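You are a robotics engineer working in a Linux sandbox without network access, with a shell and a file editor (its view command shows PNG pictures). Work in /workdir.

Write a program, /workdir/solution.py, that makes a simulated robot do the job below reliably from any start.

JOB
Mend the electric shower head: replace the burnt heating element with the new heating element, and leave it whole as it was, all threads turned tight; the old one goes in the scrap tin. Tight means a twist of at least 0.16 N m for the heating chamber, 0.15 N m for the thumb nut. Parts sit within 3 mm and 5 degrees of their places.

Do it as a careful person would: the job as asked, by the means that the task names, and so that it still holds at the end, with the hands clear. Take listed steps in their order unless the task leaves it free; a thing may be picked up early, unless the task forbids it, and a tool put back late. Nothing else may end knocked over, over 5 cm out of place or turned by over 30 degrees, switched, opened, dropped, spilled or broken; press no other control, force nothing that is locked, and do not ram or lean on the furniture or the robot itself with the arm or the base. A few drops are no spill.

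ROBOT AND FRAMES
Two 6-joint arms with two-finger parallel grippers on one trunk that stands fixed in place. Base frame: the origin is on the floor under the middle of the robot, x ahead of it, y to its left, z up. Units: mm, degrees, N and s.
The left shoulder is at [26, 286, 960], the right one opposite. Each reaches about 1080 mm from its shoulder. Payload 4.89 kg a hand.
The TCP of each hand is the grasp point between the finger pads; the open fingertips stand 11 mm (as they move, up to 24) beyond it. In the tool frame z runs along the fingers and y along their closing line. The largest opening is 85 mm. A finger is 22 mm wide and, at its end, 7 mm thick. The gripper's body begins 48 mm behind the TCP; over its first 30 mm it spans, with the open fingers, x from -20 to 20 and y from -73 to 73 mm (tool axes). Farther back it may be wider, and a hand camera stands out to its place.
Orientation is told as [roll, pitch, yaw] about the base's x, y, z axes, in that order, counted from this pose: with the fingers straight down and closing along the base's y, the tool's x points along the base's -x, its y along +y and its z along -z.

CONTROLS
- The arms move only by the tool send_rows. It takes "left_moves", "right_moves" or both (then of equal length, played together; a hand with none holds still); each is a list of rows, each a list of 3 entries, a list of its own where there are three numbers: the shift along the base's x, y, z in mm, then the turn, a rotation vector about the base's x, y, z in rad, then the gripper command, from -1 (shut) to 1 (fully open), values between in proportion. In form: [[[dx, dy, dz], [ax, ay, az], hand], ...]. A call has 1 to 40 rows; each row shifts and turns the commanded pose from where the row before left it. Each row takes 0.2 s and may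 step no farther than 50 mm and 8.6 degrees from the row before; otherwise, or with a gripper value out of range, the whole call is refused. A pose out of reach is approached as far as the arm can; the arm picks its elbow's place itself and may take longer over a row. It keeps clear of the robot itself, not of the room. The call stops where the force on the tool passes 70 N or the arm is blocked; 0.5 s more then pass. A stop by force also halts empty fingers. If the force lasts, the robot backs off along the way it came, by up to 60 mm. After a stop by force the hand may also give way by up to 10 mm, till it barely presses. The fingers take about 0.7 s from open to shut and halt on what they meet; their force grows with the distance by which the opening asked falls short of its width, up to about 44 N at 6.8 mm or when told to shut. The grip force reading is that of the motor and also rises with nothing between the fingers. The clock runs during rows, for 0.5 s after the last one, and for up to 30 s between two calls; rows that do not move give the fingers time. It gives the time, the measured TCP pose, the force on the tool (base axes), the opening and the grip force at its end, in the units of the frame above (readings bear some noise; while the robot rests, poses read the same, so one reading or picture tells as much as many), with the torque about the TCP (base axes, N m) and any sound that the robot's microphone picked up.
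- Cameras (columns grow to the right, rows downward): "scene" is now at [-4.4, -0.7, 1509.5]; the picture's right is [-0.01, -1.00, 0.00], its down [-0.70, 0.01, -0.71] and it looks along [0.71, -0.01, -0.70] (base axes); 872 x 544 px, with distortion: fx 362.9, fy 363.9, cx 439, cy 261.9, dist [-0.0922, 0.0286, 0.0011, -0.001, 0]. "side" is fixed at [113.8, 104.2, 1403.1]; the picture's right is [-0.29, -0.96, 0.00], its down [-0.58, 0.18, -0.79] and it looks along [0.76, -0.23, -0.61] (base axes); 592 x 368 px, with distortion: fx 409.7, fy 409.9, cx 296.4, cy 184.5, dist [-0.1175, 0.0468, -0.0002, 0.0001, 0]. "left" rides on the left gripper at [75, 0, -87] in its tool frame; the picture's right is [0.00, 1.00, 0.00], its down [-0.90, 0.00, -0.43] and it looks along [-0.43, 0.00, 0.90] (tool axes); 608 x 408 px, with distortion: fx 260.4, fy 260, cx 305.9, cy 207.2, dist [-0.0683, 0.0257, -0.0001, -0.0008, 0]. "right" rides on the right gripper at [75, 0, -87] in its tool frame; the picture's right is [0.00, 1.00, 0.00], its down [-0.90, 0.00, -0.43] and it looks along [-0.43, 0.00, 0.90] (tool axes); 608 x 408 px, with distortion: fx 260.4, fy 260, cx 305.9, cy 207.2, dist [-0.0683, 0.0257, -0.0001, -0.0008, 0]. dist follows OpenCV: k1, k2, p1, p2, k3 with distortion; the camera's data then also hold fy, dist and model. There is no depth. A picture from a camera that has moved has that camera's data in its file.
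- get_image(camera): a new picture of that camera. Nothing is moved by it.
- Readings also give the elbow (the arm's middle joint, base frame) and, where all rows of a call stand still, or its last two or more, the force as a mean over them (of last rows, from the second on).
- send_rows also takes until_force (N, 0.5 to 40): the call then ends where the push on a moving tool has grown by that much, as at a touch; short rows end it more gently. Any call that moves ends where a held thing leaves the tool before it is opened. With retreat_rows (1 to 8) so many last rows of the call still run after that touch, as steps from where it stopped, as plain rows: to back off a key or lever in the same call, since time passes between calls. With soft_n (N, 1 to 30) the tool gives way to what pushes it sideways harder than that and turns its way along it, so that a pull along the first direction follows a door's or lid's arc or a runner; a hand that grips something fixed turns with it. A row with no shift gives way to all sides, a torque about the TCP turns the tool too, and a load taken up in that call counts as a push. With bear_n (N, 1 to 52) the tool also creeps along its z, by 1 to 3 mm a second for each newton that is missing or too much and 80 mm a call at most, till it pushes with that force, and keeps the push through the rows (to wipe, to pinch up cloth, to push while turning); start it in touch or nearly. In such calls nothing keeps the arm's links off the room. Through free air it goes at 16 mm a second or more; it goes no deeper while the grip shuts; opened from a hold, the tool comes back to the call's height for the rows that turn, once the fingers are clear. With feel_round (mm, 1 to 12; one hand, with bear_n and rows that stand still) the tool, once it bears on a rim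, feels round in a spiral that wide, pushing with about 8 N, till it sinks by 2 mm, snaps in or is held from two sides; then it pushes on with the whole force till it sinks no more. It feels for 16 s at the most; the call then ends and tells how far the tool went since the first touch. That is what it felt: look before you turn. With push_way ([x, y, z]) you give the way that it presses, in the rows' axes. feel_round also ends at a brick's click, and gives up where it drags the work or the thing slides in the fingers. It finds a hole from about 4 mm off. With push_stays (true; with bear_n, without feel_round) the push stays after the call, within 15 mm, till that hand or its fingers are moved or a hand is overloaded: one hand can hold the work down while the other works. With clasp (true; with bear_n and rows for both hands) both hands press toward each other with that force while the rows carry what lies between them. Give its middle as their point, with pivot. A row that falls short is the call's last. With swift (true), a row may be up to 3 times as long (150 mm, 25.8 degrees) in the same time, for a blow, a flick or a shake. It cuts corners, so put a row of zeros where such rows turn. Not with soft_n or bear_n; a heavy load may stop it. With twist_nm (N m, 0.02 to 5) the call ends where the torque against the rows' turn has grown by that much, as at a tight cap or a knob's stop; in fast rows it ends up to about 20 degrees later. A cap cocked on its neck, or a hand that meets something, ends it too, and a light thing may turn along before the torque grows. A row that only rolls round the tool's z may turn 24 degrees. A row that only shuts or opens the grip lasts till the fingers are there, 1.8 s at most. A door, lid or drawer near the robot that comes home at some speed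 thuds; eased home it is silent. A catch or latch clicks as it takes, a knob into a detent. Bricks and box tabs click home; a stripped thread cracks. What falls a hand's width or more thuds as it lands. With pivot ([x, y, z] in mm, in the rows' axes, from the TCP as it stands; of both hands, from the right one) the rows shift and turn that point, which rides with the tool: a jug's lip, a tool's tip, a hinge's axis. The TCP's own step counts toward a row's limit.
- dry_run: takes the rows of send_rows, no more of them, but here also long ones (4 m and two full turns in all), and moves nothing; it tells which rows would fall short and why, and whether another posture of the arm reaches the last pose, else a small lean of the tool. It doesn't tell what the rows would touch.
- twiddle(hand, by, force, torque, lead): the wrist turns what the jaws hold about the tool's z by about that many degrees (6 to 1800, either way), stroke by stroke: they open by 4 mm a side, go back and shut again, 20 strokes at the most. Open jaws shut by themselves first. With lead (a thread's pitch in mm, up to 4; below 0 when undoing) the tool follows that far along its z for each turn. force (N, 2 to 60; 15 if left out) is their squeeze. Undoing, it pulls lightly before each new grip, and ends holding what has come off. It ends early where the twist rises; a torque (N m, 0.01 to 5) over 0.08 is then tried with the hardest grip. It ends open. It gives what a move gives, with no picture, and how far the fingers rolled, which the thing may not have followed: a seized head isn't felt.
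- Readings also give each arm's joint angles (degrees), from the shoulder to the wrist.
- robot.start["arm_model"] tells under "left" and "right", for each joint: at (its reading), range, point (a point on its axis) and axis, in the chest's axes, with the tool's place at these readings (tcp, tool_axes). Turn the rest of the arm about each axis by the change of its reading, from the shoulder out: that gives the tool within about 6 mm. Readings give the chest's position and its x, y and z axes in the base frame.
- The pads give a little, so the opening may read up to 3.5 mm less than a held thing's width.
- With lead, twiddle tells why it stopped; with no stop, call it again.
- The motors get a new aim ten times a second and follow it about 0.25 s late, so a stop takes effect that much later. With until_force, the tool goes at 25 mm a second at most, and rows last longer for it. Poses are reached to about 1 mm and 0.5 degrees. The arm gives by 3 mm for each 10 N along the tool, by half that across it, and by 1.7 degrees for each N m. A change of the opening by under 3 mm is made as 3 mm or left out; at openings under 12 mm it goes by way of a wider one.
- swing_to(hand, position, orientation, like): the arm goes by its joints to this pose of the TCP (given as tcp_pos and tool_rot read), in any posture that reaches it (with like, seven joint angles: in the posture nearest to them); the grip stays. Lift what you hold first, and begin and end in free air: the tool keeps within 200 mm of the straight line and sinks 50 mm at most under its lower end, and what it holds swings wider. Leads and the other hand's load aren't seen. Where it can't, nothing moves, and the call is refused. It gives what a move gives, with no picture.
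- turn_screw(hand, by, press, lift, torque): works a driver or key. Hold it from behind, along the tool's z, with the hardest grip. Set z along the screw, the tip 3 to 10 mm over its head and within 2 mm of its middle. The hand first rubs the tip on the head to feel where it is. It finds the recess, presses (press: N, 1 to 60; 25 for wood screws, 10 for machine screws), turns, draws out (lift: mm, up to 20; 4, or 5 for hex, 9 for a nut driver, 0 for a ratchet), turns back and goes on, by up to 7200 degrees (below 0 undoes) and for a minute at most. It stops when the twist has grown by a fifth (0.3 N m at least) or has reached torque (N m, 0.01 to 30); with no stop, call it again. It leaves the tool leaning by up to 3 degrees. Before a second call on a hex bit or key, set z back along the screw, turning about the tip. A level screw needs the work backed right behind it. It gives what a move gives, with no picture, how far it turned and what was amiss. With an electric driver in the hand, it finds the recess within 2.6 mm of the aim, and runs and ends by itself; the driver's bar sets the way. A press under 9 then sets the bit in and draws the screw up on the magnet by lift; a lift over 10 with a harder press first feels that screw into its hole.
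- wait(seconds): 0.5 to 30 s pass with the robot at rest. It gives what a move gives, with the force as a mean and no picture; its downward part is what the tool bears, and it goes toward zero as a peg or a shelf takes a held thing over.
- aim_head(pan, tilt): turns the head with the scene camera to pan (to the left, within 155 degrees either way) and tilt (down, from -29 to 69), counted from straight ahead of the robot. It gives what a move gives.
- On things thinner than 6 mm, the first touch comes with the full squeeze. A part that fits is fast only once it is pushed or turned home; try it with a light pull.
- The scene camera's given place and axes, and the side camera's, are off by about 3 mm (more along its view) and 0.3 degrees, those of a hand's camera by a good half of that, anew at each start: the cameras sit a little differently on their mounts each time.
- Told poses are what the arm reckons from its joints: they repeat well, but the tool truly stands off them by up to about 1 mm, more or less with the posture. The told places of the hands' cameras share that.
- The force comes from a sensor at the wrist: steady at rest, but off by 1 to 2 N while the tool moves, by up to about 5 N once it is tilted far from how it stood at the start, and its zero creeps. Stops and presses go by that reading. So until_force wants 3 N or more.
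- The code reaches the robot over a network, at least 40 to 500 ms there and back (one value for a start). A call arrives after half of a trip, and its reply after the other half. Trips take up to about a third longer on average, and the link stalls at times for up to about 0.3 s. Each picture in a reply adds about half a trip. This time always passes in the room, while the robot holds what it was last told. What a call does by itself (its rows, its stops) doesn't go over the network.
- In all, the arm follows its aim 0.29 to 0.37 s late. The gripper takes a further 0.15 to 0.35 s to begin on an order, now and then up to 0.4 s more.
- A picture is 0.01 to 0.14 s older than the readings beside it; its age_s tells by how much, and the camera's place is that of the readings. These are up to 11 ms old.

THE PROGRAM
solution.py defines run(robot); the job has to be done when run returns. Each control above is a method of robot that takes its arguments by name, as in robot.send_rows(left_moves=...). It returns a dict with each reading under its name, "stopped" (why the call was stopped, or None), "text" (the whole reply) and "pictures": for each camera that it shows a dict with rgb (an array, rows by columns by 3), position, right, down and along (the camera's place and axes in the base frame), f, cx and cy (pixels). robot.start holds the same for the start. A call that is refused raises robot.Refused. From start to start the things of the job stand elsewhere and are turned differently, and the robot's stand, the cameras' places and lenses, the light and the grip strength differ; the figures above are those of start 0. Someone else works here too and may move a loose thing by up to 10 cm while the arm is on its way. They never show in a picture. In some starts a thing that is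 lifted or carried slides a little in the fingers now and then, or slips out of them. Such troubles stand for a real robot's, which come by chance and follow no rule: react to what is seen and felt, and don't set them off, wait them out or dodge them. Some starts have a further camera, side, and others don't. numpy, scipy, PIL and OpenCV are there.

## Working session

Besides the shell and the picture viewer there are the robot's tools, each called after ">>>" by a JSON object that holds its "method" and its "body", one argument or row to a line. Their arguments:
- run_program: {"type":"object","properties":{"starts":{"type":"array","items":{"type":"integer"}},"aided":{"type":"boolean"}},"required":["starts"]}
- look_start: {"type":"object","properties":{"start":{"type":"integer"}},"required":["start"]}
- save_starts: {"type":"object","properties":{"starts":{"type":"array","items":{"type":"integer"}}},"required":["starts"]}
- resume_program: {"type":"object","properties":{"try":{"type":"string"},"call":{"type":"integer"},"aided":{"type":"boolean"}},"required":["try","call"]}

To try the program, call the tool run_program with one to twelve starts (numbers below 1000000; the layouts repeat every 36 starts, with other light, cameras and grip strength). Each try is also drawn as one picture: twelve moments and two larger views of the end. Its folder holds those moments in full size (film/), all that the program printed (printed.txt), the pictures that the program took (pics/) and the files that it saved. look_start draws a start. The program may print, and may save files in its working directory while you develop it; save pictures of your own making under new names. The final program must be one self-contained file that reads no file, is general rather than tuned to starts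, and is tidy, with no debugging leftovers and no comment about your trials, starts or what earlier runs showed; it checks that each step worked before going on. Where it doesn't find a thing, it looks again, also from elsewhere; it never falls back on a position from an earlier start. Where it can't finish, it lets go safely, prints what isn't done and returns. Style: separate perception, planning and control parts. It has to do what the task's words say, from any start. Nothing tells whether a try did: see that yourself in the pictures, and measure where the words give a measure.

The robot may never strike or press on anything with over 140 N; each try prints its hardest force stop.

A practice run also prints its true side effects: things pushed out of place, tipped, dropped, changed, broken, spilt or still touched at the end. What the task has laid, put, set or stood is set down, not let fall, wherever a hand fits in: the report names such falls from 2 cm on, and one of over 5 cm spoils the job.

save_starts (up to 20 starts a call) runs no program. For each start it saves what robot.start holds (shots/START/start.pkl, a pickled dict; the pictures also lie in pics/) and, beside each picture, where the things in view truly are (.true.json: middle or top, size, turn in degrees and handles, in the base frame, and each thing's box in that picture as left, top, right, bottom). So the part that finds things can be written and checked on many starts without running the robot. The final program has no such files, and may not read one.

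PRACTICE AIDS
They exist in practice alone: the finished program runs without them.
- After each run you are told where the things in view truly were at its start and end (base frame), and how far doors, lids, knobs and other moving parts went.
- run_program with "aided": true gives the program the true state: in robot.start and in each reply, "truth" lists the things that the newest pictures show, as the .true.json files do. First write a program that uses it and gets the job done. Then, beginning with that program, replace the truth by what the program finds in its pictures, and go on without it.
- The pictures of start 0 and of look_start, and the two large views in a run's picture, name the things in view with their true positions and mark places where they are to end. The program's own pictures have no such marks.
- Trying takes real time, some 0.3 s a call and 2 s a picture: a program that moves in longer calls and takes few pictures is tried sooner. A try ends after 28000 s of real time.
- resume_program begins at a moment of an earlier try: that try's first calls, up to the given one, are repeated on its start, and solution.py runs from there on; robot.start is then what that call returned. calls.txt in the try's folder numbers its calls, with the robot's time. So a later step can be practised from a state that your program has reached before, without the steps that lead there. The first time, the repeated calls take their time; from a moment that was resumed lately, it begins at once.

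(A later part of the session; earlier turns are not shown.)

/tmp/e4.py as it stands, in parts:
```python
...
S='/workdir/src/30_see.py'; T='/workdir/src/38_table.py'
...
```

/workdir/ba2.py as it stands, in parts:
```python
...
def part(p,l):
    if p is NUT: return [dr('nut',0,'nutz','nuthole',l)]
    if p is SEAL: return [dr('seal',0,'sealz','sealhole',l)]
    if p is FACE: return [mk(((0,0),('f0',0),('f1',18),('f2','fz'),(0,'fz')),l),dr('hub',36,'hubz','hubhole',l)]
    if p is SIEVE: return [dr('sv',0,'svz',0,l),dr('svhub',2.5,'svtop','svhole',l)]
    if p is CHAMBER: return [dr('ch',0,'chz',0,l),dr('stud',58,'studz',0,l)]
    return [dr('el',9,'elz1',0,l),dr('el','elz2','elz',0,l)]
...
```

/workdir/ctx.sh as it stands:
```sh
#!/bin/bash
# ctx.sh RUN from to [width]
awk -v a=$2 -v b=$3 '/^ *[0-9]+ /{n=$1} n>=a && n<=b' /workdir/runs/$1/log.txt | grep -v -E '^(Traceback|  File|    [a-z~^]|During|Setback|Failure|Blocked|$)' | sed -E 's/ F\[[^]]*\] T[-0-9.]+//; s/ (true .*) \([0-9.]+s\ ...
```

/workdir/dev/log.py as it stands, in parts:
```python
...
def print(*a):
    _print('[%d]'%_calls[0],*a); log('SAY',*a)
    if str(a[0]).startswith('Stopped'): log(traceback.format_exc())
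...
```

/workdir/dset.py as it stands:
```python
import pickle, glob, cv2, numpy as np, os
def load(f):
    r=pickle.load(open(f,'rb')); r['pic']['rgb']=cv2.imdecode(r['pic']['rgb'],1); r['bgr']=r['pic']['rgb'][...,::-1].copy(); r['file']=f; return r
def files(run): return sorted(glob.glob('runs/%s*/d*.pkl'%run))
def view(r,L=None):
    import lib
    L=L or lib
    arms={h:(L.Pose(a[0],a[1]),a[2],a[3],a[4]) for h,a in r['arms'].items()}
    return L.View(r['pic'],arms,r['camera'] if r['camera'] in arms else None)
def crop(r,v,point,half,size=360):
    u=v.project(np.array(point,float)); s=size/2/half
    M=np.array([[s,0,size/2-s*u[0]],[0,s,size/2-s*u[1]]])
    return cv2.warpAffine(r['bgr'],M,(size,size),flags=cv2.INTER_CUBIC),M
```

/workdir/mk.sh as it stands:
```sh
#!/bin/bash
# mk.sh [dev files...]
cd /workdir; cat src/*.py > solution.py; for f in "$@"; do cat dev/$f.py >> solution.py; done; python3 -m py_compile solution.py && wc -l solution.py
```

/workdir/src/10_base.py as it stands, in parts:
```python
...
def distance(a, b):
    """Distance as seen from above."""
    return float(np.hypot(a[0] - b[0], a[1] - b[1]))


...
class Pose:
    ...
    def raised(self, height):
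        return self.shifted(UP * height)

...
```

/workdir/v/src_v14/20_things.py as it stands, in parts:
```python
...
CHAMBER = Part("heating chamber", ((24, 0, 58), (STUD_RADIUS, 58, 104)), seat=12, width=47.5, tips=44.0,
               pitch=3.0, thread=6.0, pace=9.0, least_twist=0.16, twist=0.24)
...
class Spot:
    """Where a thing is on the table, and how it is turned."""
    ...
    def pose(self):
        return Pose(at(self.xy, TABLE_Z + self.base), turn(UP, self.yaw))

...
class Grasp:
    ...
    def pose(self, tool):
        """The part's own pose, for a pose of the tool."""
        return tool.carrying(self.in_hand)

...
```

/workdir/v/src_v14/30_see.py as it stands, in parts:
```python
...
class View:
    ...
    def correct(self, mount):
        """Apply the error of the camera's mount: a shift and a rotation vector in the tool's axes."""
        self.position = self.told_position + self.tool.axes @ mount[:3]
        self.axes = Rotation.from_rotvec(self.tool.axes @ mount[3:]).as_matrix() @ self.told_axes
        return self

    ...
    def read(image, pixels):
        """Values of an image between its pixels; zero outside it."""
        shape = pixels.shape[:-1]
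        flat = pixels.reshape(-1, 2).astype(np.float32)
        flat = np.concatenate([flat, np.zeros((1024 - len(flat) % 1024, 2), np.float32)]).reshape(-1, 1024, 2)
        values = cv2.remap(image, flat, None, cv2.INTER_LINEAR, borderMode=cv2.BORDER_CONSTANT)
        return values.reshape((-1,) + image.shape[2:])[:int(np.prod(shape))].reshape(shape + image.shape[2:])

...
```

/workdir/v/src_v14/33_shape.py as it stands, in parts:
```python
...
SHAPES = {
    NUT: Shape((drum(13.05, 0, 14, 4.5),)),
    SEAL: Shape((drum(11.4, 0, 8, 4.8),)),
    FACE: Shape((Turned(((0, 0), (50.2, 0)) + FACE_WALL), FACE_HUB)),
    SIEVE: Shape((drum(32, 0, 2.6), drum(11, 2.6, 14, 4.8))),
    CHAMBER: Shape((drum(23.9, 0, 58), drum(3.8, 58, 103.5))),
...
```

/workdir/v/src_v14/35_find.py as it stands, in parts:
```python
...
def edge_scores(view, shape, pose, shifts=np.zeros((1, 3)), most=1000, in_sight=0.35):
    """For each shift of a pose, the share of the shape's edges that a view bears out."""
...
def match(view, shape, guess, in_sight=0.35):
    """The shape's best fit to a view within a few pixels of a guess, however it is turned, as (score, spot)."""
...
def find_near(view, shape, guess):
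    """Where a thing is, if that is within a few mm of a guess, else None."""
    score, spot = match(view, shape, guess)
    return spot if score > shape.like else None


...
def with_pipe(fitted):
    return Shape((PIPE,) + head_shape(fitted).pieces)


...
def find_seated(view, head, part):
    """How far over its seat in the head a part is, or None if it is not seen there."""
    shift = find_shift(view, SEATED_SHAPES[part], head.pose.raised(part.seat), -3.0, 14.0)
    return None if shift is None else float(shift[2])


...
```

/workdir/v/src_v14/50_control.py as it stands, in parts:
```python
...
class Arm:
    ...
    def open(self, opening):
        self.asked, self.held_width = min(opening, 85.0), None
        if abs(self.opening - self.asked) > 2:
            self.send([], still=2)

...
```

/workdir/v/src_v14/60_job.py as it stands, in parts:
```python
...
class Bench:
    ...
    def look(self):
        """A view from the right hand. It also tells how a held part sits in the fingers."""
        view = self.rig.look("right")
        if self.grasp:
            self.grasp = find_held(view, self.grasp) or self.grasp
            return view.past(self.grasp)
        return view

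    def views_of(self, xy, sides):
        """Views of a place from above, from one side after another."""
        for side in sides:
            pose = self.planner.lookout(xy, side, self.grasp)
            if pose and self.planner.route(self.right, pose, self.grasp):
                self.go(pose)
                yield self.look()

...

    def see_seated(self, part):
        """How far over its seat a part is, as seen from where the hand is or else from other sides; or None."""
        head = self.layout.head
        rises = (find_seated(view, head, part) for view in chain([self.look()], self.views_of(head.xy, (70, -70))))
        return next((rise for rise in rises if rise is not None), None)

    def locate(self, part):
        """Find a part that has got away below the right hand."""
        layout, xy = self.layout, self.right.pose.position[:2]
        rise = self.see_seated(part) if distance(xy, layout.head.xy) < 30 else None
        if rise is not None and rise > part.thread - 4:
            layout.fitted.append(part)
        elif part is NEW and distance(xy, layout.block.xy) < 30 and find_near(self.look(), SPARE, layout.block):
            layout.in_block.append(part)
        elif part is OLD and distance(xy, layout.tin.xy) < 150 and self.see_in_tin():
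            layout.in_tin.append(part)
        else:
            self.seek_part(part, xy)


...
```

```bash
cd /workdir; cat t_crop.py; ls runs/044_start849 runs/044_start849/pics | head -60; grep -h -B1 "find_seated" runs/044_start8*/log.txt | grep -v "^--" | paste - - | cut -c1-140 | awk '{print $4,$5,$6,$7,$8,$9}' | sort | head -60
```

```text
import dset,sys,cv2,numpy as np
# t_crop.py cols half name run/dNNN...
cols,half,name=int(sys.argv[1]),int(sys.argv[2]),sys.argv[3]; ims=[]
for f in sys.argv[4:]:
    r=dset.load('runs/%s.pkl'%f); t=[t for n,t in r['truth'].items() if name in n]
    if not t: continue
    v=dset.view(r); im,M=dset.crop(r,v,t[0]['centre'],half,320); cv2.putText(im,'%s t%s'%(f[4:],t[0].get('tilt')),(3,14),0,.5,(255,0,0),1); ims.append(im)
while len(ims)%cols: ims.append(ims[0]*0)
cv2.imwrite('v/a.png',np.vstack([np.hstack(ims[i:i+cols]) for i in range(0,len(ims),cols)]))
runs/044_start849:
calls.txt
d001.pkl
d002.pkl
d003.pkl
d004.pkl
d005.pkl
d006.pkl
d007.pkl
d008.pkl
d009.pkl
d010.pkl
d011.pkl
d012.pkl
d013.pkl
d014.pkl
d015.pkl
d016.pkl
d017.pkl
d018.pkl
d019.pkl
d020.pkl
d021.pkl
d022.pkl
d023.pkl
d024.pkl
d025.pkl
d026.pkl
d027.pkl
d028.pkl
d029.pkl
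d030.pkl
d031.pkl
d032.pkl
d033.pkl
d034.pkl
d035.pkl
film
film.png
log.txt
pics
printed.txt
solution.py

runs/044_start849/pics:
000_left.json
000_left.png
000_right.json
000_right.png
000_scene.json
000_scene.png
000_side.json
000_side.png
005_scene.json
005_scene.png
006_right.json
006_right.png
009_right.json
009_right.png
011_right.json
right burnt:locate/see_seated = find_seated -0.0 (0.0s)
right burnt:locate/see_seated = find_seated -0.5 (0.0s)
right burnt:locate/see_seated = find_seated 1.6 (0.0s)
right burnt:locate/see_seated = find_seated 1.7 (0.0s)
right burnt:locate/see_seated = find_seated 1.8 (0.0s)
right burnt:locate/see_seated = find_seated 1.9 (0.0s)
right burnt:locate/see_seated = find_seated 1.9 (0.0s)
right burnt:locate/see_seated = find_seated 1.9 (0.0s)
right burnt:locate/see_seated = find_seated 2.0 (0.0s)
right burnt:locate/see_seated = find_seated 2.1 (0.0s)
right burnt:locate/see_seated = find_seated None (0.0s)
right burnt:locate/see_seated = find_seated None (0.0s)
right burnt:locate/see_seated = find_seated None (0.0s)
right chamber:locate/see_seated = find_seated 1.3 (0.0s)
right chamber:locate/see_seated = find_seated 5.2 (0.0s)
right chamber:locate/see_seated = find_seated 5.3 (0.0s)
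right chamber:locate/see_seated = find_seated 5.4 (0.0s)
right chamber:locate/see_seated = find_seated 5.5 (0.0s)
right chamber:locate/see_seated = find_seated 5.5 (0.0s)
right chamber:locate/see_seated = find_seated 5.5 (0.0s)
right chamber:locate/see_seated = find_seated 5.7 (0.0s)
right chamber:locate/see_seated = find_seated 5.7 (0.0s)
right chamber:locate/see_seated = find_seated 5.8 (0.0s)
right chamber:locate/see_seated = find_seated 6.0 (0.0s)
right chamber:locate/see_seated = find_seated 7.1 (0.0s)
right disc:locate/see_seated = find_seated 0.6 (0.0s)
right disc:locate/see_seated = find_seated 0.7 (0.0s)
right disc:locate/see_seated = find_seated 0.7 (0.0s)
right disc:locate/see_seated = find_seated 0.9 (0.0s)
right disc:locate/see_seated = find_seated 0.9 (0.0s)
right disc:locate/see_seated = find_seated 1.2 (0.0s)
right disc:locate/see_seated = find_seated 1.2 (0.0s)
right disc:locate/see_seated = find_seated 1.4 (0.0s)
right disc:locate/see_seated = find_seated 1.4 (0.0s)
right face:locate/see_seated = find_seated -0.0 (0.0s)
right face:locate/see_seated = find_seated -0.1 (0.0s)
right face:locate/see_seated = find_seated -0.5 (0.0s)
right face:locate/see_seated = find_seated -0.6 (0.0s)
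right face:locate/see_seated = find_seated 0.3 (0.0s)
right face:locate/see_seated = find_seated 0.5 (0.0s)
right nut:locate/see_seated = find_seated 5.7 (0.0s)
right nut:locate/see_seated = find_seated 7.3 (0.0s)
right nut:locate/see_seated = find_seated 9.0 (0.0s)
right ring:locate/see_seated = find_seated -0.2 (0.0s)
right ring:locate/see_seated = find_seated -0.4 (0.0s)
right ring:locate/see_seated = find_seated -0.5 (0.0s)
right ring:locate/see_seated = find_seated -0.5 (0.0s)
right ring:locate/see_seated = find_seated -0.9 (0.0s)
right ring:locate/see_seated = find_seated 0.6 (0.0s)
```

```bash
cd /workdir; cat src/33_shape.py; cat dev/log.py
```

```text
# ======================================================================================
# Perception: how the things look
# ======================================================================================

@dataclass(frozen=True, eq=False)
class Turned:
    """A round piece. Its profile of (radius, height) goes up the outside and inward over the top."""
    profile: tuple
    place: Pose = Pose(np.zeros(3), np.eye(3))

    def lifted(self, height):
        return Turned(self.profile, self.place.raised(height))

    def strokes(self, eye):
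        """Short pieces (n by 2 by 3) of the rims and outlines that show from there."""
        profile, eye = np.array(self.profile, float), self.place.local(eye)
        runs = np.diff(profile, axis=0)
        normals = runs[:, ::-1] * (1, -1) / np.linalg.norm(runs, axis=1, keepdims=True)
        toward, far, strokes = np.arctan2(eye[1], eye[0]), np.hypot(*eye[:2]), []

        def spot(radius, z, angle):
            x, y = radius * np.cos(toward + angle), radius * np.sin(toward + angle)
            return np.stack(np.broadcast_arrays(x, y, z), -1)

        for (radius, z), below, above in zip(profile[1:], normals, normals[1:]):
            angles = np.linspace(0, 2 * np.pi, int(14 + 1.6 * radius), endpoint=False)
            lower, upper = (n[0] * (far * np.cos(angles) - radius) + n[1] * (eye[2] - z) > 0 for n in (below, above))
            convex = below[0] * above[1] > below[1] * above[0]
            shown = convex & ((lower != upper) | (lower & upper & (below @ above < 0.6)))
            strokes.append(spot(radius, z, angles[shown, None] + (-0.02, 0.02)))
        for start, run, normal in zip(profile, runs, normals):
            cosine = (start[0] - normal[1] * (eye[2] - start[1]) / max(normal[0], 1e-6)) / max(far, 1e-6)
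            count = int(np.linalg.norm(run) / 4)
            if normal[0] > 0.3 and abs(cosine) < 1 and count:
                points = start + run * ((np.arange(count)[:, None, None] + [[0.45], [0.55]]) / count)
                strokes += [spot(points[..., 0], points[..., 1], side * np.arccos(cosine)) for side in (-1, 1)]
        return self.place.point(np.concatenate(strokes))

    def hides(self, points, eye):
        """Which of some points lie behind this piece."""
        points, eye = self.place.local(points), self.place.local(eye)
        hidden = np.zeros(len(points), bool)
        for start, end in zip(self.profile, self.profile[1:]):
            for radius, z in np.linspace(start, end, 2 + int((end[1] - start[1]) / 5)) if end[1] > start[1] else ():
                share = (z - points[:, 2]) / (eye[2] - points[:, 2])
                crossing = points[:, :2] + share[:, None] * (eye[:2] - points[:, :2])
                hidden |= (share > 1e-3) & (share < 1) & (np.linalg.norm(crossing, axis=1) < radius - 0.4)
        return hidden


@dataclass(frozen=True, eq=False)
class Oblong:
    """A level rectangular edge without its corners. With a depth, the lower edges of its near sides show too."""
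    length: float
    width: float
    z: float
    corner: float = 1.5
    depth: float = 0.0

    def strokes(self, eye):
        """Short pieces (n by 2 by 3) of the edges that show from there."""
        strokes = []
        for axis, side in product((0, 1), (-1, 1)):
            aside, half = np.roll((self.length / 2, self.width / 2), axis)
            heights = [self.z] + [self.z - self.depth] * bool(self.depth and side * eye[axis] > aside + 0.1 * eye[2])
            for z, along in product(heights, np.linspace(self.corner - half, half - self.corner, int(3 + half / 3))):
                strokes.append([(*np.roll((side * aside, along + step), axis), z) for step in (-0.2, 0.2)])
        return np.array(strokes)

    def hides(self, points, _eye):
        return np.zeros(len(points), bool)


@dataclass(frozen=True, eq=False)
class Shape:
    """How a thing looks: its pieces, the hindmost first, and pieces in front of them whose edges do not count."""
    pieces: tuple
    screens: tuple = ()
    period: float = 0.0     # the turn after which it looks the same again, unless it is round
    like: float = 0.48      # least share of its edges that a picture of the thing bears out

    def strokes(self, view, pose):
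        """Short pieces of the edges that a view shows of the thing in a pose, in the thing's own frame."""
        eye, strokes = pose.local(view.position), np.zeros((0, 2, 3))
        for piece in self.pieces + self.screens:
            if piece not in self.screens:
                strokes = np.concatenate([strokes, piece.strokes(eye)])
            strokes = strokes[~piece.hides(strokes.mean(1), eye)]
        return strokes


def drum(radius, low, high, hole=0.0):
    return Turned(((0, low), (radius, low), (radius, high), (hole, high)) + (((hole, high - 3),) if hole else ()))


def on_its_side(part):
    """The shiny nut mirrors the table. The borders between its uppermost facets show more plainly than its outline."""
    wall = [(radius - 0.2, z) for radius, low, high in part.steps for z in (low, high)]
    body = Turned(((0, 0), *wall, (0, part.height)), part.resting(LYING))
    if part is NUT:
        facets = [Oblong(part.height, width, 2 * part.radius - sag, 2.0)
                  for width, sag in ((4, 0.2), (9, 0.8), (14, 2.1))]
        return Shape((body, *facets), period=180, like=0.38)
    return Shape((body,), period=180 if part in RINGS else 360)


PIPE = Turned(((PIPE_RADIUS, PIPE_START), (PIPE_RADIUS, PIPE_END), (0, PIPE_END)),
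              Pose(UP * PIPE_HEIGHT, turn(LEFTWARD, 90)))
BODY_WALL = ((0, 0), (44, 0), (49.7, 12), (50.3, 26), (50.3, BODY_HEIGHT))
FACE_WALL = ((48.8, 18), (47.1, 35.6), (0, 35.6))
FACE_HUB = drum(14.3, 36, 47.8, 4.7)
ELEMENT = (drum(12.1, 9, 41), drum(12.15, 41, 53))
SHAPES = {
    NUT: Shape((drum(13.05, 0, 14, 4.5),)),
    SEAL: Shape((drum(11.4, 0, 8, 4.8),)),
    FACE: Shape((Turned(((0, 0), (50.2, 0)) + FACE_WALL), FACE_HUB)),
    SIEVE: Shape((drum(32, 0, 2.6), drum(11, 2.6, 14, 4.8))),
    CHAMBER: Shape((drum(23.9, 0, 58), drum(3.8, 58, 103.5))),
    OLD: Shape(ELEMENT), NEW: Shape(ELEMENT)}
SEATED_SHAPES = {**SHAPES, FACE: Shape((Turned(FACE_WALL), FACE_HUB))}
LYING_SHAPES = {part: on_its_side(part) for part in (*RINGS, CHAMBER, OLD, NEW)}
SPARE = Shape(tuple(piece.lifted(ELEMENT_IN_BLOCK) for piece in ELEMENT))
BLOCK = Shape((Oblong(BLOCK_SIDE, BLOCK_SIDE, BLOCK_BASE), Oblong(BLOCK_STEP, BLOCK_STEP, BLOCK_TOP), *SPARE.pieces),
              period=90)
SLOT = Shape((Oblong(15.5, 9.3, BLOCK_TOP),), period=180)
TIN = Shape((Oblong(TIN_LENGTH - 1, TIN_WIDTH - 1, TIN_RIM, corner=12, depth=TIN_RIM - 1),), period=180)


def part_shape(part, tilt):
    return (LYING_SHAPES if tilt == LYING else SHAPES)[part]


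def head_shape(fitted):
    """The shower head, without its pipe, with some of its parts on it."""
    def on_seat(part, count=None):
        return tuple(piece.lifted(part.seat) for piece in SHAPES[part].pieces[:count] if part in fitted)

    if FACE in fitted:
        wall = BODY_WALL + tuple((radius, z + FACE.seat) for radius, z in FACE_WALL)
        pieces = (Turned(wall), FACE_HUB.lifted(FACE.seat)) + on_seat(SEAL) + on_seat(NUT)
    else:
        pieces = (Turned(BODY_WALL + ((46.8, BODY_HEIGHT), (46.8, BODY_HEIGHT - 5))),)
        if CHAMBER in fitted:
            pieces += on_seat(CHAMBER, 1) + on_seat(SIEVE)
        else:
            pieces += (drum(19.5, RING_TOP - 12, RING_TOP, 15.5),) + on_seat(OLD) + on_seat(NEW)
    if CHAMBER in fitted and NUT not in fitted:
        covered_to = max([SIEVE.seat] + [part.seat + part.height for part in fitted if part is not CHAMBER])
        pieces += (drum(3.8, covered_to, STUD_TOP - 0.5),)
    return Shape(pieces)

# ---------------- dev: logging and data set ----------------
import pickle, sys, traceback, time
_n=[0]
_out=open('log.txt','w',buffering=1); _print=print
def log(*a): _print(*a,file=_out)
def print(*a):
    _print('[%d]'%_calls[0],*a); log('SAY',*a)
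    if str(a[0]).startswith('Stopped'): log(traceback.format_exc())
_init=Bench.__init__; _job=[]
def _keep(self,robot): _job.append(self); _init(self,robot)
Bench.__init__=_keep
def _where():
    f=sys._getframe(2); names=[]; part=''
    while f:
        s=f.f_locals.get('self')
        if type(s).__name__=='Repair' and f.f_code.co_name not in('run','go','<lambda>','persist','bring','look','pose_over','views_of'):
            names.append(f.f_code.co_name)
        p=f.f_locals.get('part')
        if isinstance(p,Part): part=p.name.split()[-1 if 'element' not in p.name else 0]+':'
        f=f.f_back
    return part+'/'.join(names[::-1])
_call=Rig.call; _last_truth={}; _calls=[0]
def _logged(self,control,**a):
    r=_call(self,control,**a); _calls[0]+=1
    h='left' if 'left_moves' in a else 'right'
    if control=='send_rows':
        rows=a[h+'_moves']; d=np.sum([x[0] for x in rows],0); w=np.degrees(np.sum([x[1] for x in rows],0))
        o=' '.join('%s=%s'%(k[:4],v) for k,v in a.items() if 'moves' not in k)
        st=r['stopped'] or ''
        st='TOUCH' if 'changed by as much' in st else 'TWIST' if 'torque grew' in st else st and 'STOP '+st[:230]
        s='%3d %.0f %s %s n%d %s %s g%.0f %s > p%s y%.0f F%s T%.2f w%.1f %s %s'%(_calls[0],r['time'],_where(),h[0].upper(),len(rows),'d%s'%d.round(1).tolist() if np.abs(d).max()>.05 else '','w%s'%w.round().astype(int).tolist() if np.abs(w).max()>.5 else '',(rows[-1][2]+1)*42.5,o,r[h+'_tcp_pos'],r[h+'_tool_rot'][2],r[h+'_wrist_force'],r[h+'_ft_torque'][2],r[h+'_gripper_width'],'HEARD '+str(r['heard']) if r.get('heard') else '',st)
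        log(' '.join(s.replace(', ',',').split()))
        odd=[k for k in r if not k.startswith(('time','left_','right_','chest','head','text','stopped','pictures','truth','heard','right joints','left joints'))]
        if odd: log('      ODD',{k:r[k] for k in odd})
    return r
Rig.call=_logged
_view=Rig.view; _truth={}
def _saved(self,camera,picture):
    v=_view(self,camera,picture); truth=self.readings.get('truth') or []
    v.truth={t['name']:t for t in truth}; _n[0]+=1; _truth.update(v.truth)
    job=_job[-1]
    L=job.layout; where=_where()
    rec=dict(camera=camera,where=where,pic={**picture,'rgb':cv2.imencode('.png',picture['rgb'])[1]},truth=v.truth,mount=self.mount,
        arms={h:(a.pose.position,a.pose.axes,a.opening,*a.balls()) for h,a in self.arms.items()},
        fitted=[p.name for p in L.fitted],laid={p.name:s.xy for p,s in L.laid.items()},held=job.grasp and job.grasp.part.name,foot=job.grasp and job.grasp.foot,
        head=L.head and (L.head.xy,L.head.yaw),block=L.block and (L.block.xy,L.block.yaw),tin=L.tin and (L.tin.xy,L.tin.yaw),hold=bool(job.left.held_width))
    pickle.dump(rec,open('d%03d.pkl'%_n[0],'wb'))
    line=''
    for name,t in v.truth.items():
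        c=np.array(t.get('centre',t.get('top')),float); old=_last_truth.get(name)
        if job.grasp and name==job.grasp.part.name:
            p=self.arms['right'].pose; line+=' | HELD foot %s tilt %s spin %s'%(((c-p.position)@p.axes+[0,0,job.grasp.part.height/2]).round(1).tolist(),t.get('tilt'),round(wrap(t.get('yaw',0)-p.yaw)))
        elif old is not None and (np.abs(old[0]-c)[:2 if 'tin' in name else 3].max()>1.5 or abs((old[1] or 0)-(t.get('tilt') or 0))>2):
            line+=' | NOW %s %s tilt %s yaw %s'%(name,c.tolist(),t.get('tilt'),t.get('yaw'))
        _last_truth[name]=(c,t.get('tilt'))
    log(('%3d PIC d%03d %s %s%s'%(_calls[0],_n[0],camera,where,line)).replace(', ',','))
    return v
Rig.view=_saved
def _fmt(x):
    if isinstance(x,Spot):
        best=min(_truth.values(),key=lambda t:distance(t.get('centre',t.get('top')),x.xy),default=None)
        return 'Spot(%.1f,%.1f,%.1f%s)'%(*x.xy,x.yaw,' tilt%d'%x.tilt*bool(x.tilt))+(' true %s %s %s'%(best['name'],best.get('centre',best.get('top'))[:2],best.get('yaw')) if best else '')
    if isinstance(x,Grasp): return 'foot%s'%x.foot.round(1).tolist()
    if isinstance(x,tuple): return ' '.join(_fmt(y) for y in x)
    if isinstance(x,np.ndarray): return str(x.round(4).tolist())
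    return '%.1f'%x if isinstance(x,float) else str(x)
_depth=[0]
def _spy(name):
    f=globals()[name]
    def g(*a,**k):
        t=time.process_time(); _depth[0]+=1
        try: r=f(*a,**k)
        finally: _depth[0]-=1
        if not _depth[0]: log(('    = %s %s (%.1fs)'%(name,_fmt(r),time.process_time()-t)).replace(', ',','))
        return r
    globals()[name]=g
for _name in ('find_near','find_part','find_within','find_head','calibrate','find_held','find_seated','lies_in_tin'): _spy(_name)
_route=Planner.route; _nr=[0]
def _route2(self,arm,goal,grasp=None,wanted=14.0):
    r=_route(self,arm,goal,grasp,wanted)
    if r is None and _nr[0]<12:
        _nr[0]+=1; L=self.layout
        pickle.dump(dict(hand=arm.hand,goal=(goal.position,goal.axes),wanted=wanted,obst=L.obstacles(),tallest=L.tallest,
            grasp=grasp and (grasp.part.name,grasp.foot,grasp.lean),arms={a.hand:(a.pose.position,a.pose.axes,a.opening) for a in (self.left,self.right)}),open('noway%02d.pkl'%_nr[0],'wb'))
        log('    NOWAY %d'%_nr[0],arm.hand,_where(),goal.position.round(),self.gaps(arm,[arm.pose,goal],arm.opening,grasp).round(1))
    return r
Planner.route=_route2
```

```bash
cd /workdir; grep -n "FAKE\|find_seated\|PIC.*locate" runs/044_start851/log.txt | cut -c1-200 | tail -22; grep -h "FAKE burnt" runs/044_start8*/log.txt
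```

```text
193:SAY Setback: FAKE heating chamber 0.97 r 0 z 70 tilt 0.
195:167 PIC d029 right chamber:locate/see_seated
196:    = find_seated 5.8 (0.0s)
230:SAY Setback: FAKE burnt heating element 0.97 r 5 z 45 tilt 13.
233:199 PIC d035 right burnt:locate/see_seated
234:    = find_seated None (0.0s)
236:201 PIC d036 right burnt:locate/see_seated
237:    = find_seated None (0.0s)
239:203 PIC d037 right burnt:locate/see_seated
240:    = find_seated None (0.0s)
242:205 PIC d038 right burnt:locate/seek_part/seek
245:207 PIC d039 right burnt:locate/seek_part/seek
249:210 PIC d040 right burnt:locate/seek_part/seek
259:219 PIC d041 right burnt:locate/seek_part/seek | NOW shower body [868.0,-156.0,765.0] tilt 0 yaw -14.0 | NOW burnt heating element [889.0,-162.0,785.0] tilt 13 yaw -14.0
263:222 PIC d042 right burnt:locate/seek_part/seek
266:224 PIC d043 right burnt:locate/seek_part/seek
SAY Setback: FAKE burnt heating element 0.30 r 0 z 41 tilt 0.
SAY Setback: FAKE burnt heating element 0.65 r 0 z 41 tilt 0.
SAY Setback: FAKE burnt heating element 0.97 r 1 z 41 tilt 0.
SAY Setback: FAKE burnt heating element 0.30 r 1 z 41 tilt 0.
SAY Setback: FAKE burnt heating element 0.65 r 1 z 41 tilt 0.
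SAY Setback: FAKE burnt heating element 0.97 r 0 z 41 tilt 0.
SAY Setback: FAKE burnt heating element 0.30 r 1 z 41 tilt 0.
SAY Setback: FAKE burnt heating element 0.65 r 0 z 41 tilt 0.
SAY Setback: FAKE burnt heating element 0.97 r 1 z 41 tilt 0.
SAY Setback: FAKE burnt heating element 0.65 r 1 z 41 tilt 0.
SAY Setback: FAKE burnt heating element 0.97 r 5 z 45 tilt 13.
```

```bash
cd /workdir; python3 t_crop.py 3 60 burnt 044_start851/d035 044_start851/d036 044_start851/d037 044_start851/d038 044_start851/d039 044_start851/d040 && cp v/a.png v/b.png; python3 t_crop.py 3 80 chamber 044_start849/d029 044_start849/d030 044_start849/d031; python3 -c "
import cv2,numpy as np
cv2.imwrite('v/c.png',np.vstack([cv2.imread('v/b.png'),cv2.imread('v/a.png')]))"
```

```text
(no output)
```

View /workdir/v/c.png

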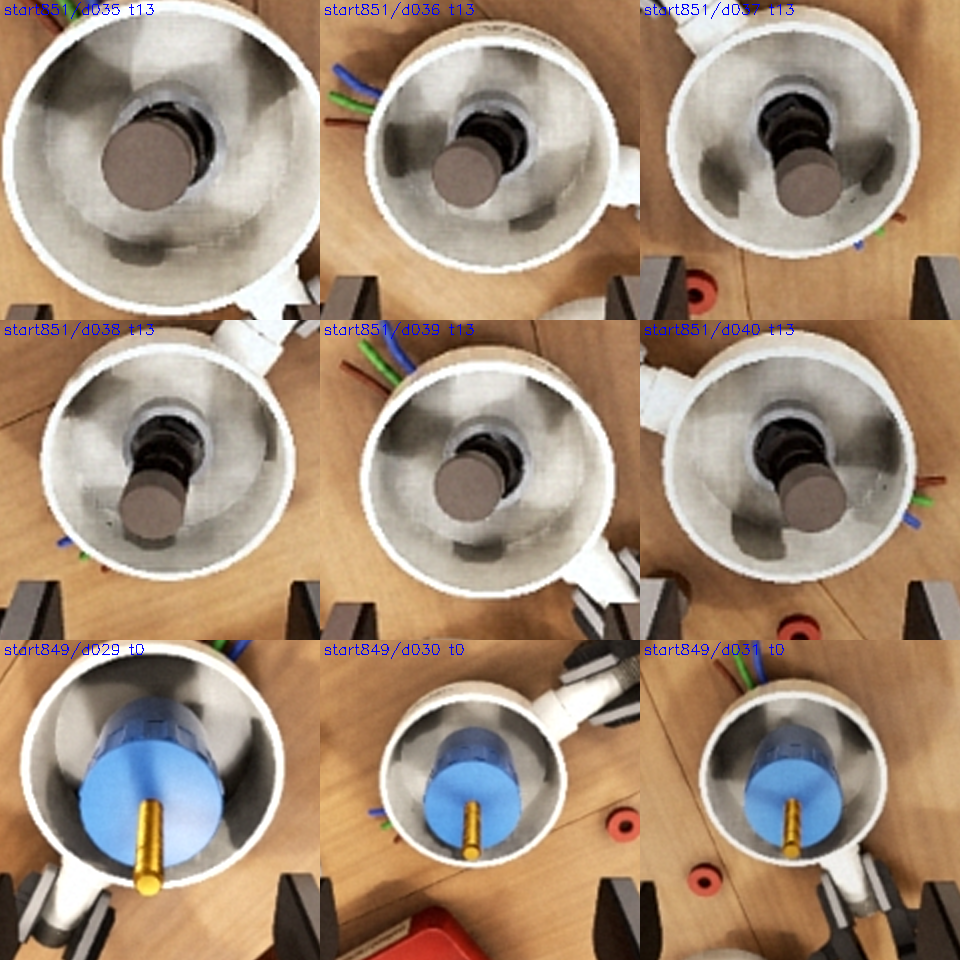

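```bash
cd /workdir; python3 - <<'E'
import sys; sys.path.insert(0,'/tmp')
f='src/60_job.py'; s=open(f).read()
a='''    def see_seated(self, part):
        """How far over its seat a part is, as seen from where the hand is or else from other sides; or None."""
        head = self.layout.head
        rises = (find_seated(view, head, part) for view in chain([self.look()], self.views_of(head.xy, (70, -70))))
        return next((rise for rise in rises if rise is not None), None)
'''
b='''    def see_seated(self, part, lowest=-4.0):
        """How far over its seat a part is, as seen from where the hand is or else from other sides; or None."""
        head = self.layout.head
        rises = (find_seated(view, head, part) for view in chain([self.look()], self.views_of(head.xy, (70, -70))))
        return next((rise for rise in rises if rise is not None and rise > lowest), None)
'''
assert a in s; s=s.replace(a,b)
a='''        rise = self.see_seated(part) if distance(xy, layout.head.xy) < 30 else None
        if rise is not None and rise > part.thread - 4:
'''
b='''        if distance(xy, layout.head.xy) < 30 and self.see_seated(part, part.thread - 4) is not None:
'''
assert a in s; s=s.replace(a,b)
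open(f,'w').write(s)
E
./mk.sh; cat dset.py | head -40; cat > /tmp/t849.py <<'E'
import sys; sys.path.insert(0,'/workdir')
import dset, solution as S, numpy as np
for d in ('d028','d029','d030','d031','d032'):
    r=dset.load('runs/044_start849/%s.pkl'%d); v=dset.view(r)
    print(d, S.find_seated(v,S.Spot(*r['head']),S.CHAMBER), r['head'], [t.get('centre') for n,t in r['truth'].items() if 'chamber' in n or 'body' in n])
E
python3 /tmp/t849.py
```

```text
2186 solution.py
import pickle, glob, cv2, numpy as np, os
def load(f):
    r=pickle.load(open(f,'rb')); r['pic']['rgb']=cv2.imdecode(r['pic']['rgb'],1); r['bgr']=r['pic']['rgb'][...,::-1].copy(); r['file']=f; return r
def files(run): return sorted(glob.glob('runs/%s*/d*.pkl'%run))
def view(r,L=None):
    import lib
    L=L or lib
    arms={h:(L.Pose(a[0],a[1]),a[2],a[3],a[4]) for h,a in r['arms'].items()}
    return L.View(r['pic'],arms,r['camera'] if r['camera'] in arms else None)
def crop(r,v,point,half,size=360):
    u=v.project(np.array(point,float)); s=size/2/half
    M=np.array([[s,0,size/2-s*u[0]],[0,s,size/2-s*u[1]]])
    return cv2.warpAffine(r['bgr'],M,(size,size),flags=cv2.INTER_CUBIC),M
d028 0.2622580629722315 (array([ 820.96655732, -179.70906377]), np.float64(144.03187428253332)) [[809.0, -170.0, 765.0], [822.0, -180.0, 810.0]]
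d029 None (array([ 820.96655732, -179.70906377]), np.float64(144.03187428253332)) [[809.0, -170.0, 765.0], [822.0, -180.0, 810.0]]
d030 None (array([ 820.96655732, -179.70906377]), np.float64(144.03187428253332)) [[809.0, -170.0, 765.0], [822.0, -180.0, 810.0]]
d031 None (array([ 820.96655732, -179.70906377]), np.float64(144.03187428253332)) [[809.0, -171.0, 765.0], [822.0, -180.0, 810.0]]
d032 8.749711285466887 (array([ 820.96655732, -179.70906377]), np.float64(144.03187428253332)) [[809.0, -171.0, 765.0], [822.0, -180.0, 810.0]]
```

```bash
cd /workdir; cat src/30_see.py | sed -n 1,110p; cat > /tmp/t849.py <<'E'
import sys; sys.path.insert(0,'/workdir')
import dset, solution as S, numpy as np
for d in ('d026','d027','d028','d029','d030','d031','d032'):
    r=dset.load('runs/044_start849/%s.pkl'%d); v=dset.view(r,S); v.correct(r['mount'])
    head=S.Spot(*r['head']); pose=head.pose.raised(S.CHAMBER.seat)
    rises=np.arange(-3,14.1,1.0)
    print(d, r['where'], S.find_seated(v,head,S.CHAMBER), r['head'][0].round(1), [t.get('centre') for n,t in r['truth'].items() if 'chamber' in n or 'body' in n])
    print('   ',S.edge_scores(v,S.SHAPES[S.CHAMBER],pose,rises[:,None]*S.UP).round(2))
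    sp=S.find_near(v,S.SHAPES[S.CHAMBER],S.Spot(head.xy,base=18.0)); print('   near',sp and sp.xy.round(1), S.match(v,S.SHAPES[S.CHAMBER],S.Spot(head.xy,base=18.0))[0])
    print('   head',S.match(v,S.with_pipe([S.OLD]),head)[1].xy.round(1))
E
python3 /tmp/t849.py
```

```text
# ======================================================================================
# Perception: pictures
# ======================================================================================

FAINT_EDGE = 0.014      # change of colour for each pixel that grain and noise stay under


def ramp(values, low, high):
    """0 at low and 1 at high, whichever of them is the larger."""
    return np.clip((values - low) / (high - low), 0.0, 1.0)


class View:
    """One picture with its camera, its colours and the pixels that the robot itself hides."""

    def __init__(self, picture, arms, hand=None):
        """arms maps each hand to (pose, opening, ball centres, ball radii); hand is the one it rides on."""
        self.rgb = np.asarray(picture["rgb"], np.float32) / 255
        self.focal = np.array([picture["f"], picture.get("fy", picture["f"])])
        self.middle = np.array([picture["cx"], picture["cy"]])
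        self.dist = np.array(picture.get("dist", np.zeros(5)), float)
        self.told_position = np.array(picture["position"], float)
        self.told_axes = np.array([picture["right"], picture["down"], picture["along"]], float).T
        self.position, self.axes = self.told_position, self.told_axes
        self.arms, self.hand = arms, hand
        self.tool = arms[hand][0] if hand else None
        self.in_the_way = ()
        self._maps = {}

    def correct(self, mount):
        """Apply the error of the camera's mount: a shift and a rotation vector in the tool's axes."""
        self.position = self.told_position + self.tool.axes @ mount[:3]
        self.axes = Rotation.from_rotvec(self.tool.axes @ mount[3:]).as_matrix() @ self.told_axes
        return self

    def _masked_anew(self, **changes):
        view = copy(self)
        vars(view).update(changes, _maps={name: image for name, image in self._maps.items() if name != "clear"})
        return view

    def close_up(self):
        """The view of what the hand holds, which the other arm does not hide."""
        return self._masked_anew(arms={self.hand: self.arms[self.hand]})

    def past(self, grasp):
        """The view of what lies beyond a held part."""
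        pose = grasp.pose(self.tool)
        return self._masked_anew(in_the_way=[pose.point(np.concatenate([ring(radius + 1, low), ring(radius + 1, high)]))
                                             for radius, low, high in grasp.part.steps])

    def between(self, posts):
        """The view of what is neither behind some upright cylinders (x, y, radius, top) nor in the fingers' blur."""
        solids = [np.concatenate([ring(radius + 1.5, z) for z in (TABLE_Z, top)]) + (x, y, 0)
                  for x, y, radius, top in posts]
        fingers = [self.tool.point(corners) for corners in gripper_solids(self.arms[self.hand][1] - 5)]
        return self._masked_anew(in_the_way=solids + fingers)

    def pixel_size(self, point):
        return float(np.linalg.norm(point - self.position) / self.focal[0])

    def in_picture(self, point, margin):
        """Whether a point is in the field of view, or within some mm of it."""
        return bool(np.all(np.abs(self.project(point) - self.middle) < self.middle + margin / self.pixel_size(point)))

    def project(self, points):
        """Pixels of points; those far outside the field of view come out far outside the picture."""
        local = (np.asarray(points, float) - self.position) @ self.axes
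        depth = np.maximum(local[..., 2], 1e-3)
        x, y = local[..., 0] / depth, local[..., 1] / depth
        r2 = np.minimum(x * x + y * y, 3.0)
        k1, k2, p1, p2, k3 = self.dist
        gain = 1 + r2 * (k1 + r2 * (k2 + r2 * k3))
        x, y = np.clip(x, -9, 9), np.clip(y, -9, 9)
        bent = np.stack([x * gain + 2 * p1 * x * y + p2 * (r2 + 2 * x * x),
                         y * gain + p1 * (r2 + 2 * y * y) + 2 * p2 * x * y], -1)
        return bent * self.focal + self.middle

    @staticmethod
    def read(image, pixels):
        """Values of an image between its pixels; zero outside it."""
        shape = pixels.shape[:-1]
        flat = pixels.reshape(-1, 2).astype(np.float32)
        flat = np.concatenate([flat, np.zeros((1024 - len(flat) % 1024, 2), np.float32)]).reshape(-1, 1024, 2)
        values = cv2.remap(image, flat, None, cv2.INTER_LINEAR, borderMode=cv2.BORDER_CONSTANT)
        return values.reshape((-1,) + image.shape[2:])[:int(np.prod(shape))].reshape(shape + image.shape[2:])

    def map(self, name):
        """An image that tells for each pixel how far it is 'clear' of the robot or of some colour, or its 'slant'."""
        if name not in self._maps:
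            self._maps.update({"clear": self._clear, "slant": self._slant}.get(name, self._colours)())
        return self._maps[name]

    def _slant(self):
        """The way in which the colour changes, as a vector of twice the angle that is short where it is faint."""
        smooth = cv2.GaussianBlur(np.sqrt(self.rgb + 0.02), (0, 0), 0.7)
        dx, dy = (cv2.Sobel(smooth, -1, *order, scale=1 / 8) for order in ((1, 0), (0, 1)))
        xx, yy, xy = (cv2.GaussianBlur((a * b).sum(2), (0, 0), 0.8) for a, b in ((dx, dx), (dy, dy), (dx, dy)))
        return dict(slant=np.dstack([xx - yy, 2 * xy]) / (xx + yy + FAINT_EDGE ** 2)[..., None])

    def edges_near(self, pixels, normals, reach):
        """Along each normal, the offset of the sharpest change of colour within reach, and how plain it is."""
        offsets = np.arange(-reach - 1.0, reach + 1.01, 0.25)
        across = pixels[:, None] + normals[:, None] * offsets[:, None]
        along = normals[:, None, ::-1] * (1, -1)
        colours = np.mean([self.read(self.rgb, across + along * side) for side in (-1.0, 0.0, 1.0)], 0)
        change = np.linalg.norm(ndimage.gaussian_filter1d(colours, 2.2, axis=1, order=1, mode="nearest"), axis=2) * 4
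        inner = change[:, 1:-1]
        peaks = (inner > change[:, :-2]) & (inner >= change[:, 2:]) & (np.abs(offsets[1:-1]) <= reach)
        best = np.argmax(peaks * inner * np.exp(-(offsets[1:-1] / reach) ** 2), 1)
d026 disc:lay_aside None [ 821.5 -179.9] [[809.0, -171.0, 765.0], [822.0, -180.0, 804.0]]
    [0.09 0.08 0.08 0.1  0.09 0.09 0.08 0.09 0.08 0.09 0.1  0.1  0.1  0.11
 0.12 0.15 0.17 0.23]
   near None 0.21906135773279864
   head [ 819.6 -178.5]
d027 chamber:take_off/over_head 0.6016988909752709 [ 821.5 -179.9] [[809.0, -171.0, 765.0], [822.0, -180.0, 804.0]]
    [0.62 0.66 0.69 0.7  0.71 0.71 0.7  0.66 0.61 0.55 0.5  0.45 0.42 0.41
 0.4  0.39 0.4  0.41]
   near [ 821.7 -178.1] 0.6991910967855705
   head [ 821.  -179.7]
d028 chamber:take_off/_rise2 0.850166897611297 [ 821.  -179.7] [[809.0, -170.0, 765.0], [822.0, -180.0, 810.0]]
    [0.51 0.53 0.55 0.58 0.61 0.63 0.63 0.62 0.6  0.57 0.54 0.5  0.47 0.44
 0.42 0.4  0.4  0.39]
   near [ 822.6 -178.3] 0.750429862515049
   head [ 822.7 -178.4]
d029 chamber:locate/see_seated 1.3060522377766928 [ 821.  -179.7] [[809.0, -170.0, 765.0], [822.0, -180.0, 810.0]]
    [0.42 0.45 0.48 0.51 0.52 0.53 0.53 0.53 0.52 0.49 0.45 0.41 0.38 0.36
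 0.35 0.34 0.33 0.33]
   near [ 822.7 -178.3] 0.6738521987731578
   head [ 822.7 -178.4]
d030 chamber:locate/seek_part/seek 10.407195440330074 [ 821.  -179.7] [[809.0, -170.0, 765.0], [822.0, -180.0, 810.0]]
    [0.32 0.34 0.35 0.36 0.37 0.38 0.39 0.41 0.43 0.46 0.49 0.5  0.51 0.5
 0.5  0.48 0.45 0.43]
   near [ 823.6 -182. ] 0.8106236989315249
   head [ 823.8 -185.8]
d031 chamber:locate/seek_part/seek 6.483998758432953 [ 821.  -179.7] [[809.0, -171.0, 765.0], [822.0, -180.0, 810.0]]
    [0.35 0.36 0.36 0.37 0.38 0.39 0.4  0.41 0.41 0.41 0.4  0.37 0.35 0.32
 0.3  0.28 0.27 0.26]
   near [ 824.3 -179. ] 0.7582807197055469
   head [ 824.2 -179.2]
d032 chamber:locate/seek_part/seek 8.119661691583188 [ 821.  -179.7] [[809.0, -171.0, 765.0], [822.0, -180.0, 810.0]]
    [0.49 0.51 0.53 0.55 0.58 0.61 0.65 0.69 0.72 0.74 0.76 0.76 0.76 0.74
 0.72 0.69 0.65 0.61]
   near [ 821.1 -180.7] 0.7652402454810301
   head [ 820.9 -180.9]
```

```bash
cd /workdir; grep -E "calibrate|= find_near|= find_head" runs/044_start849/log.txt | cut -c1-170 | head -40; ./ctx.sh 044_start849 136 162 200
```

```text
    = find_head Spot(824.5,-182.1,144.1) true spray face [823.0,-179.0] -36.0 (0.7s)
    = find_near Spot(821.4,-181.7,144.2) true spray face [823.0,-179.0] -36.0 (0.1s)
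    = find_near Spot(825.1,-175.9,144.0) true spray face [823.0,-179.0] -36.0 (0.0s)
    = find_near Spot(825.8,-180.4,144.1) true spray face [823.0,-179.0] -36.0 (0.0s)
    = find_near Spot(820.3,-177.5,144.0) true spray face [823.0,-179.0] -36.0 (0.0s)
    = calibrate Spot(821.8,-177.9,144.1) true spray face [823.0,-179.0] -36.0 [1.6687,1.3528,-0.5644,-0.0001,-0.0046,-0.0003] (0.4s)
    = find_near Spot(824.6,-180.0,144.1) true spray face [823.0,-179.0] -36.0 (0.1s)
    = find_near Spot(824.6,-180.6,144.1) true spray face [823.0,-179.0] -35.0 (0.1s)
    = find_near Spot(848.6,-286.3,-273.8) true thumb nut [848.0,-287.0] 98.0 (0.0s)
    = find_near Spot(834.9,-71.8,-126.0) true seal ring [836.0,-73.0] 54.0 (0.0s)
    = find_near Spot(775.4,24.4,-216.1) true spray face [777.0,24.0] -37.0 (0.0s)
    = find_near Spot(821.5,-179.9,144.0) true heating chamber [823.0,-180.0] -36.0 (0.1s)
    = find_near Spot(940.6,-287.3,-216.0) true sieve disc [942.0,-288.0] -36.0 (0.0s)
    = find_near Spot(821.0,-179.7,144.0) true heating chamber [822.0,-180.0] -36.0 (0.1s)
136 290 chamber:take_off/unscrew R n4 d[0.0,0.0,1.5] g0 > p[821.6,-180.6,822.5] y174 w47.9
137 291 chamber:take_off/unscrew R n4 d[0.0,0.0,-2.2] g0 > p[821.7,-180.6,821.4] y174 w47.9
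138 293 chamber:take_off/unscrew R n4 d[0.0,0.0,-1.4] g0 > p[821.8,-180.7,821.3] y174 w47.9
139 294 chamber:take_off/unscrew/regrip R n2 g62 > p[822.0,-180.7,820.1] y174 w61.9
140 298 chamber:take_off/unscrew/regrip R n16 w[0,0,-332] g62 > p[821.6,-180.3,820.9] y-158 w61.9
141 300 chamber:take_off/unscrew/regrip R n3 g62 > p[821.5,-180.3,820.9] y-158 w61.9
142 301 chamber:take_off/unscrew/regrip/close_on R n1 d[-1.0,1.0,0.1] g62 unti=8.0 > p[820.7,-178.8,820.9] y-158 w61.9
143 303 chamber:take_off/unscrew/regrip/close_on R n2 g0 > p[821.2,-179.9,821.8] y-158 w47.5
144 308 chamber:take_off/unscrew R n19 d[0.0,0.0,2.8] w[0,0,332] g0 > p[821.0,-179.8,824.3] y174 w47.5
145 309 chamber:take_off/unscrew R n4 d[0.0,0.0,1.5] g0 > p[820.9,-179.7,824.3] y174 w47.5
146 311 chamber:take_off/unscrew R n4 d[0.0,0.0,1.5] g0 > p[820.8,-179.6,824.4] y174 w47.5
147 312 chamber:take_off/unscrew R n4 d[0.0,0.0,1.5] g0 > p[820.9,-179.8,824.9] y174 w47.5
148 314 chamber:take_off/unscrew R n4 d[0.0,0.0,-1.9] g0 > p[821.4,-179.6,824.4] y174 w47.5
149 315 chamber:take_off/unscrew/regrip R n2 g62 > p[820.4,-179.5,825.4] y174 w61.6
150 319 chamber:take_off/unscrew/regrip R n16 w[0,0,-332] g62 > p[820.4,-179.0,825.0] y-158 w61.6
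151 320 chamber:take_off/unscrew/regrip R n3 g62 > p[820.4,-179.0,825.1] y-158 w61.6
152 321 chamber:take_off/unscrew/regrip/close_on R n1 d[0.6,-0.2,-2.5] g62 unti=8.0 > p[821.5,-179.1,823.4] y-158 w61.6
153 324 chamber:take_off/unscrew/regrip/close_on R n2 g0 > p[821.5,-179.8,823.1] y-158 w47.5
154 328 chamber:take_off/unscrew R n19 d[0.0,0.0,2.8] w[0,0,332] g0 > p[821.7,-179.8,824.3] y174 w47.5
155 330 chamber:take_off/unscrew R n4 d[0.0,0.0,1.5] g0 > p[821.6,-179.4,825.9] y174 w47.5
156 331 chamber:take_off/unscrew R n4 d[0.0,0.0,1.5] g0 > p[821.6,-179.5,827.7] y174 w47.5
157 333 chamber:take_off/unscrew R n4 d[0.0,0.0,1.5] g0 > p[821.5,-179.7,828.5] y174 w47.5
158 334 chamber:take_off R n6 d[0.0,0.0,12.0] g0 > p[821.3,-178.9,841.2] y174 w47.5
159 336 chamber:take_off/_rise2 R n2 d[0.0,0.0,13.7] g0 > p[821.3,-178.9,855.1] y174 w47.5
160 337 chamber:take_off/_rise2 R n3 d[0.0,0.0,9.0] g54 > p[821.1,-178.9,863.8] y174 w53.6
161 338 chamber:take_off/_rise2 R n1 d[-0.1,-0.8,22.1] g54 > p[820.8,-179.8,886.0] y174 w53.6
162 340 chamber:take_off/_rise2 R n2 g0 > p[820.8,-179.7,886.1] y174 w0.0
```

```bash
cd /workdir; ./mk.sh; awk 'length>120' solution.py | wc -l; grep -c "dev:" solution.py; cp solution.py v/solution_v15.py; rm -rf v/src_v15; cp -r src v/src_v15
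```

```text
2186 solution.py
0
0
```

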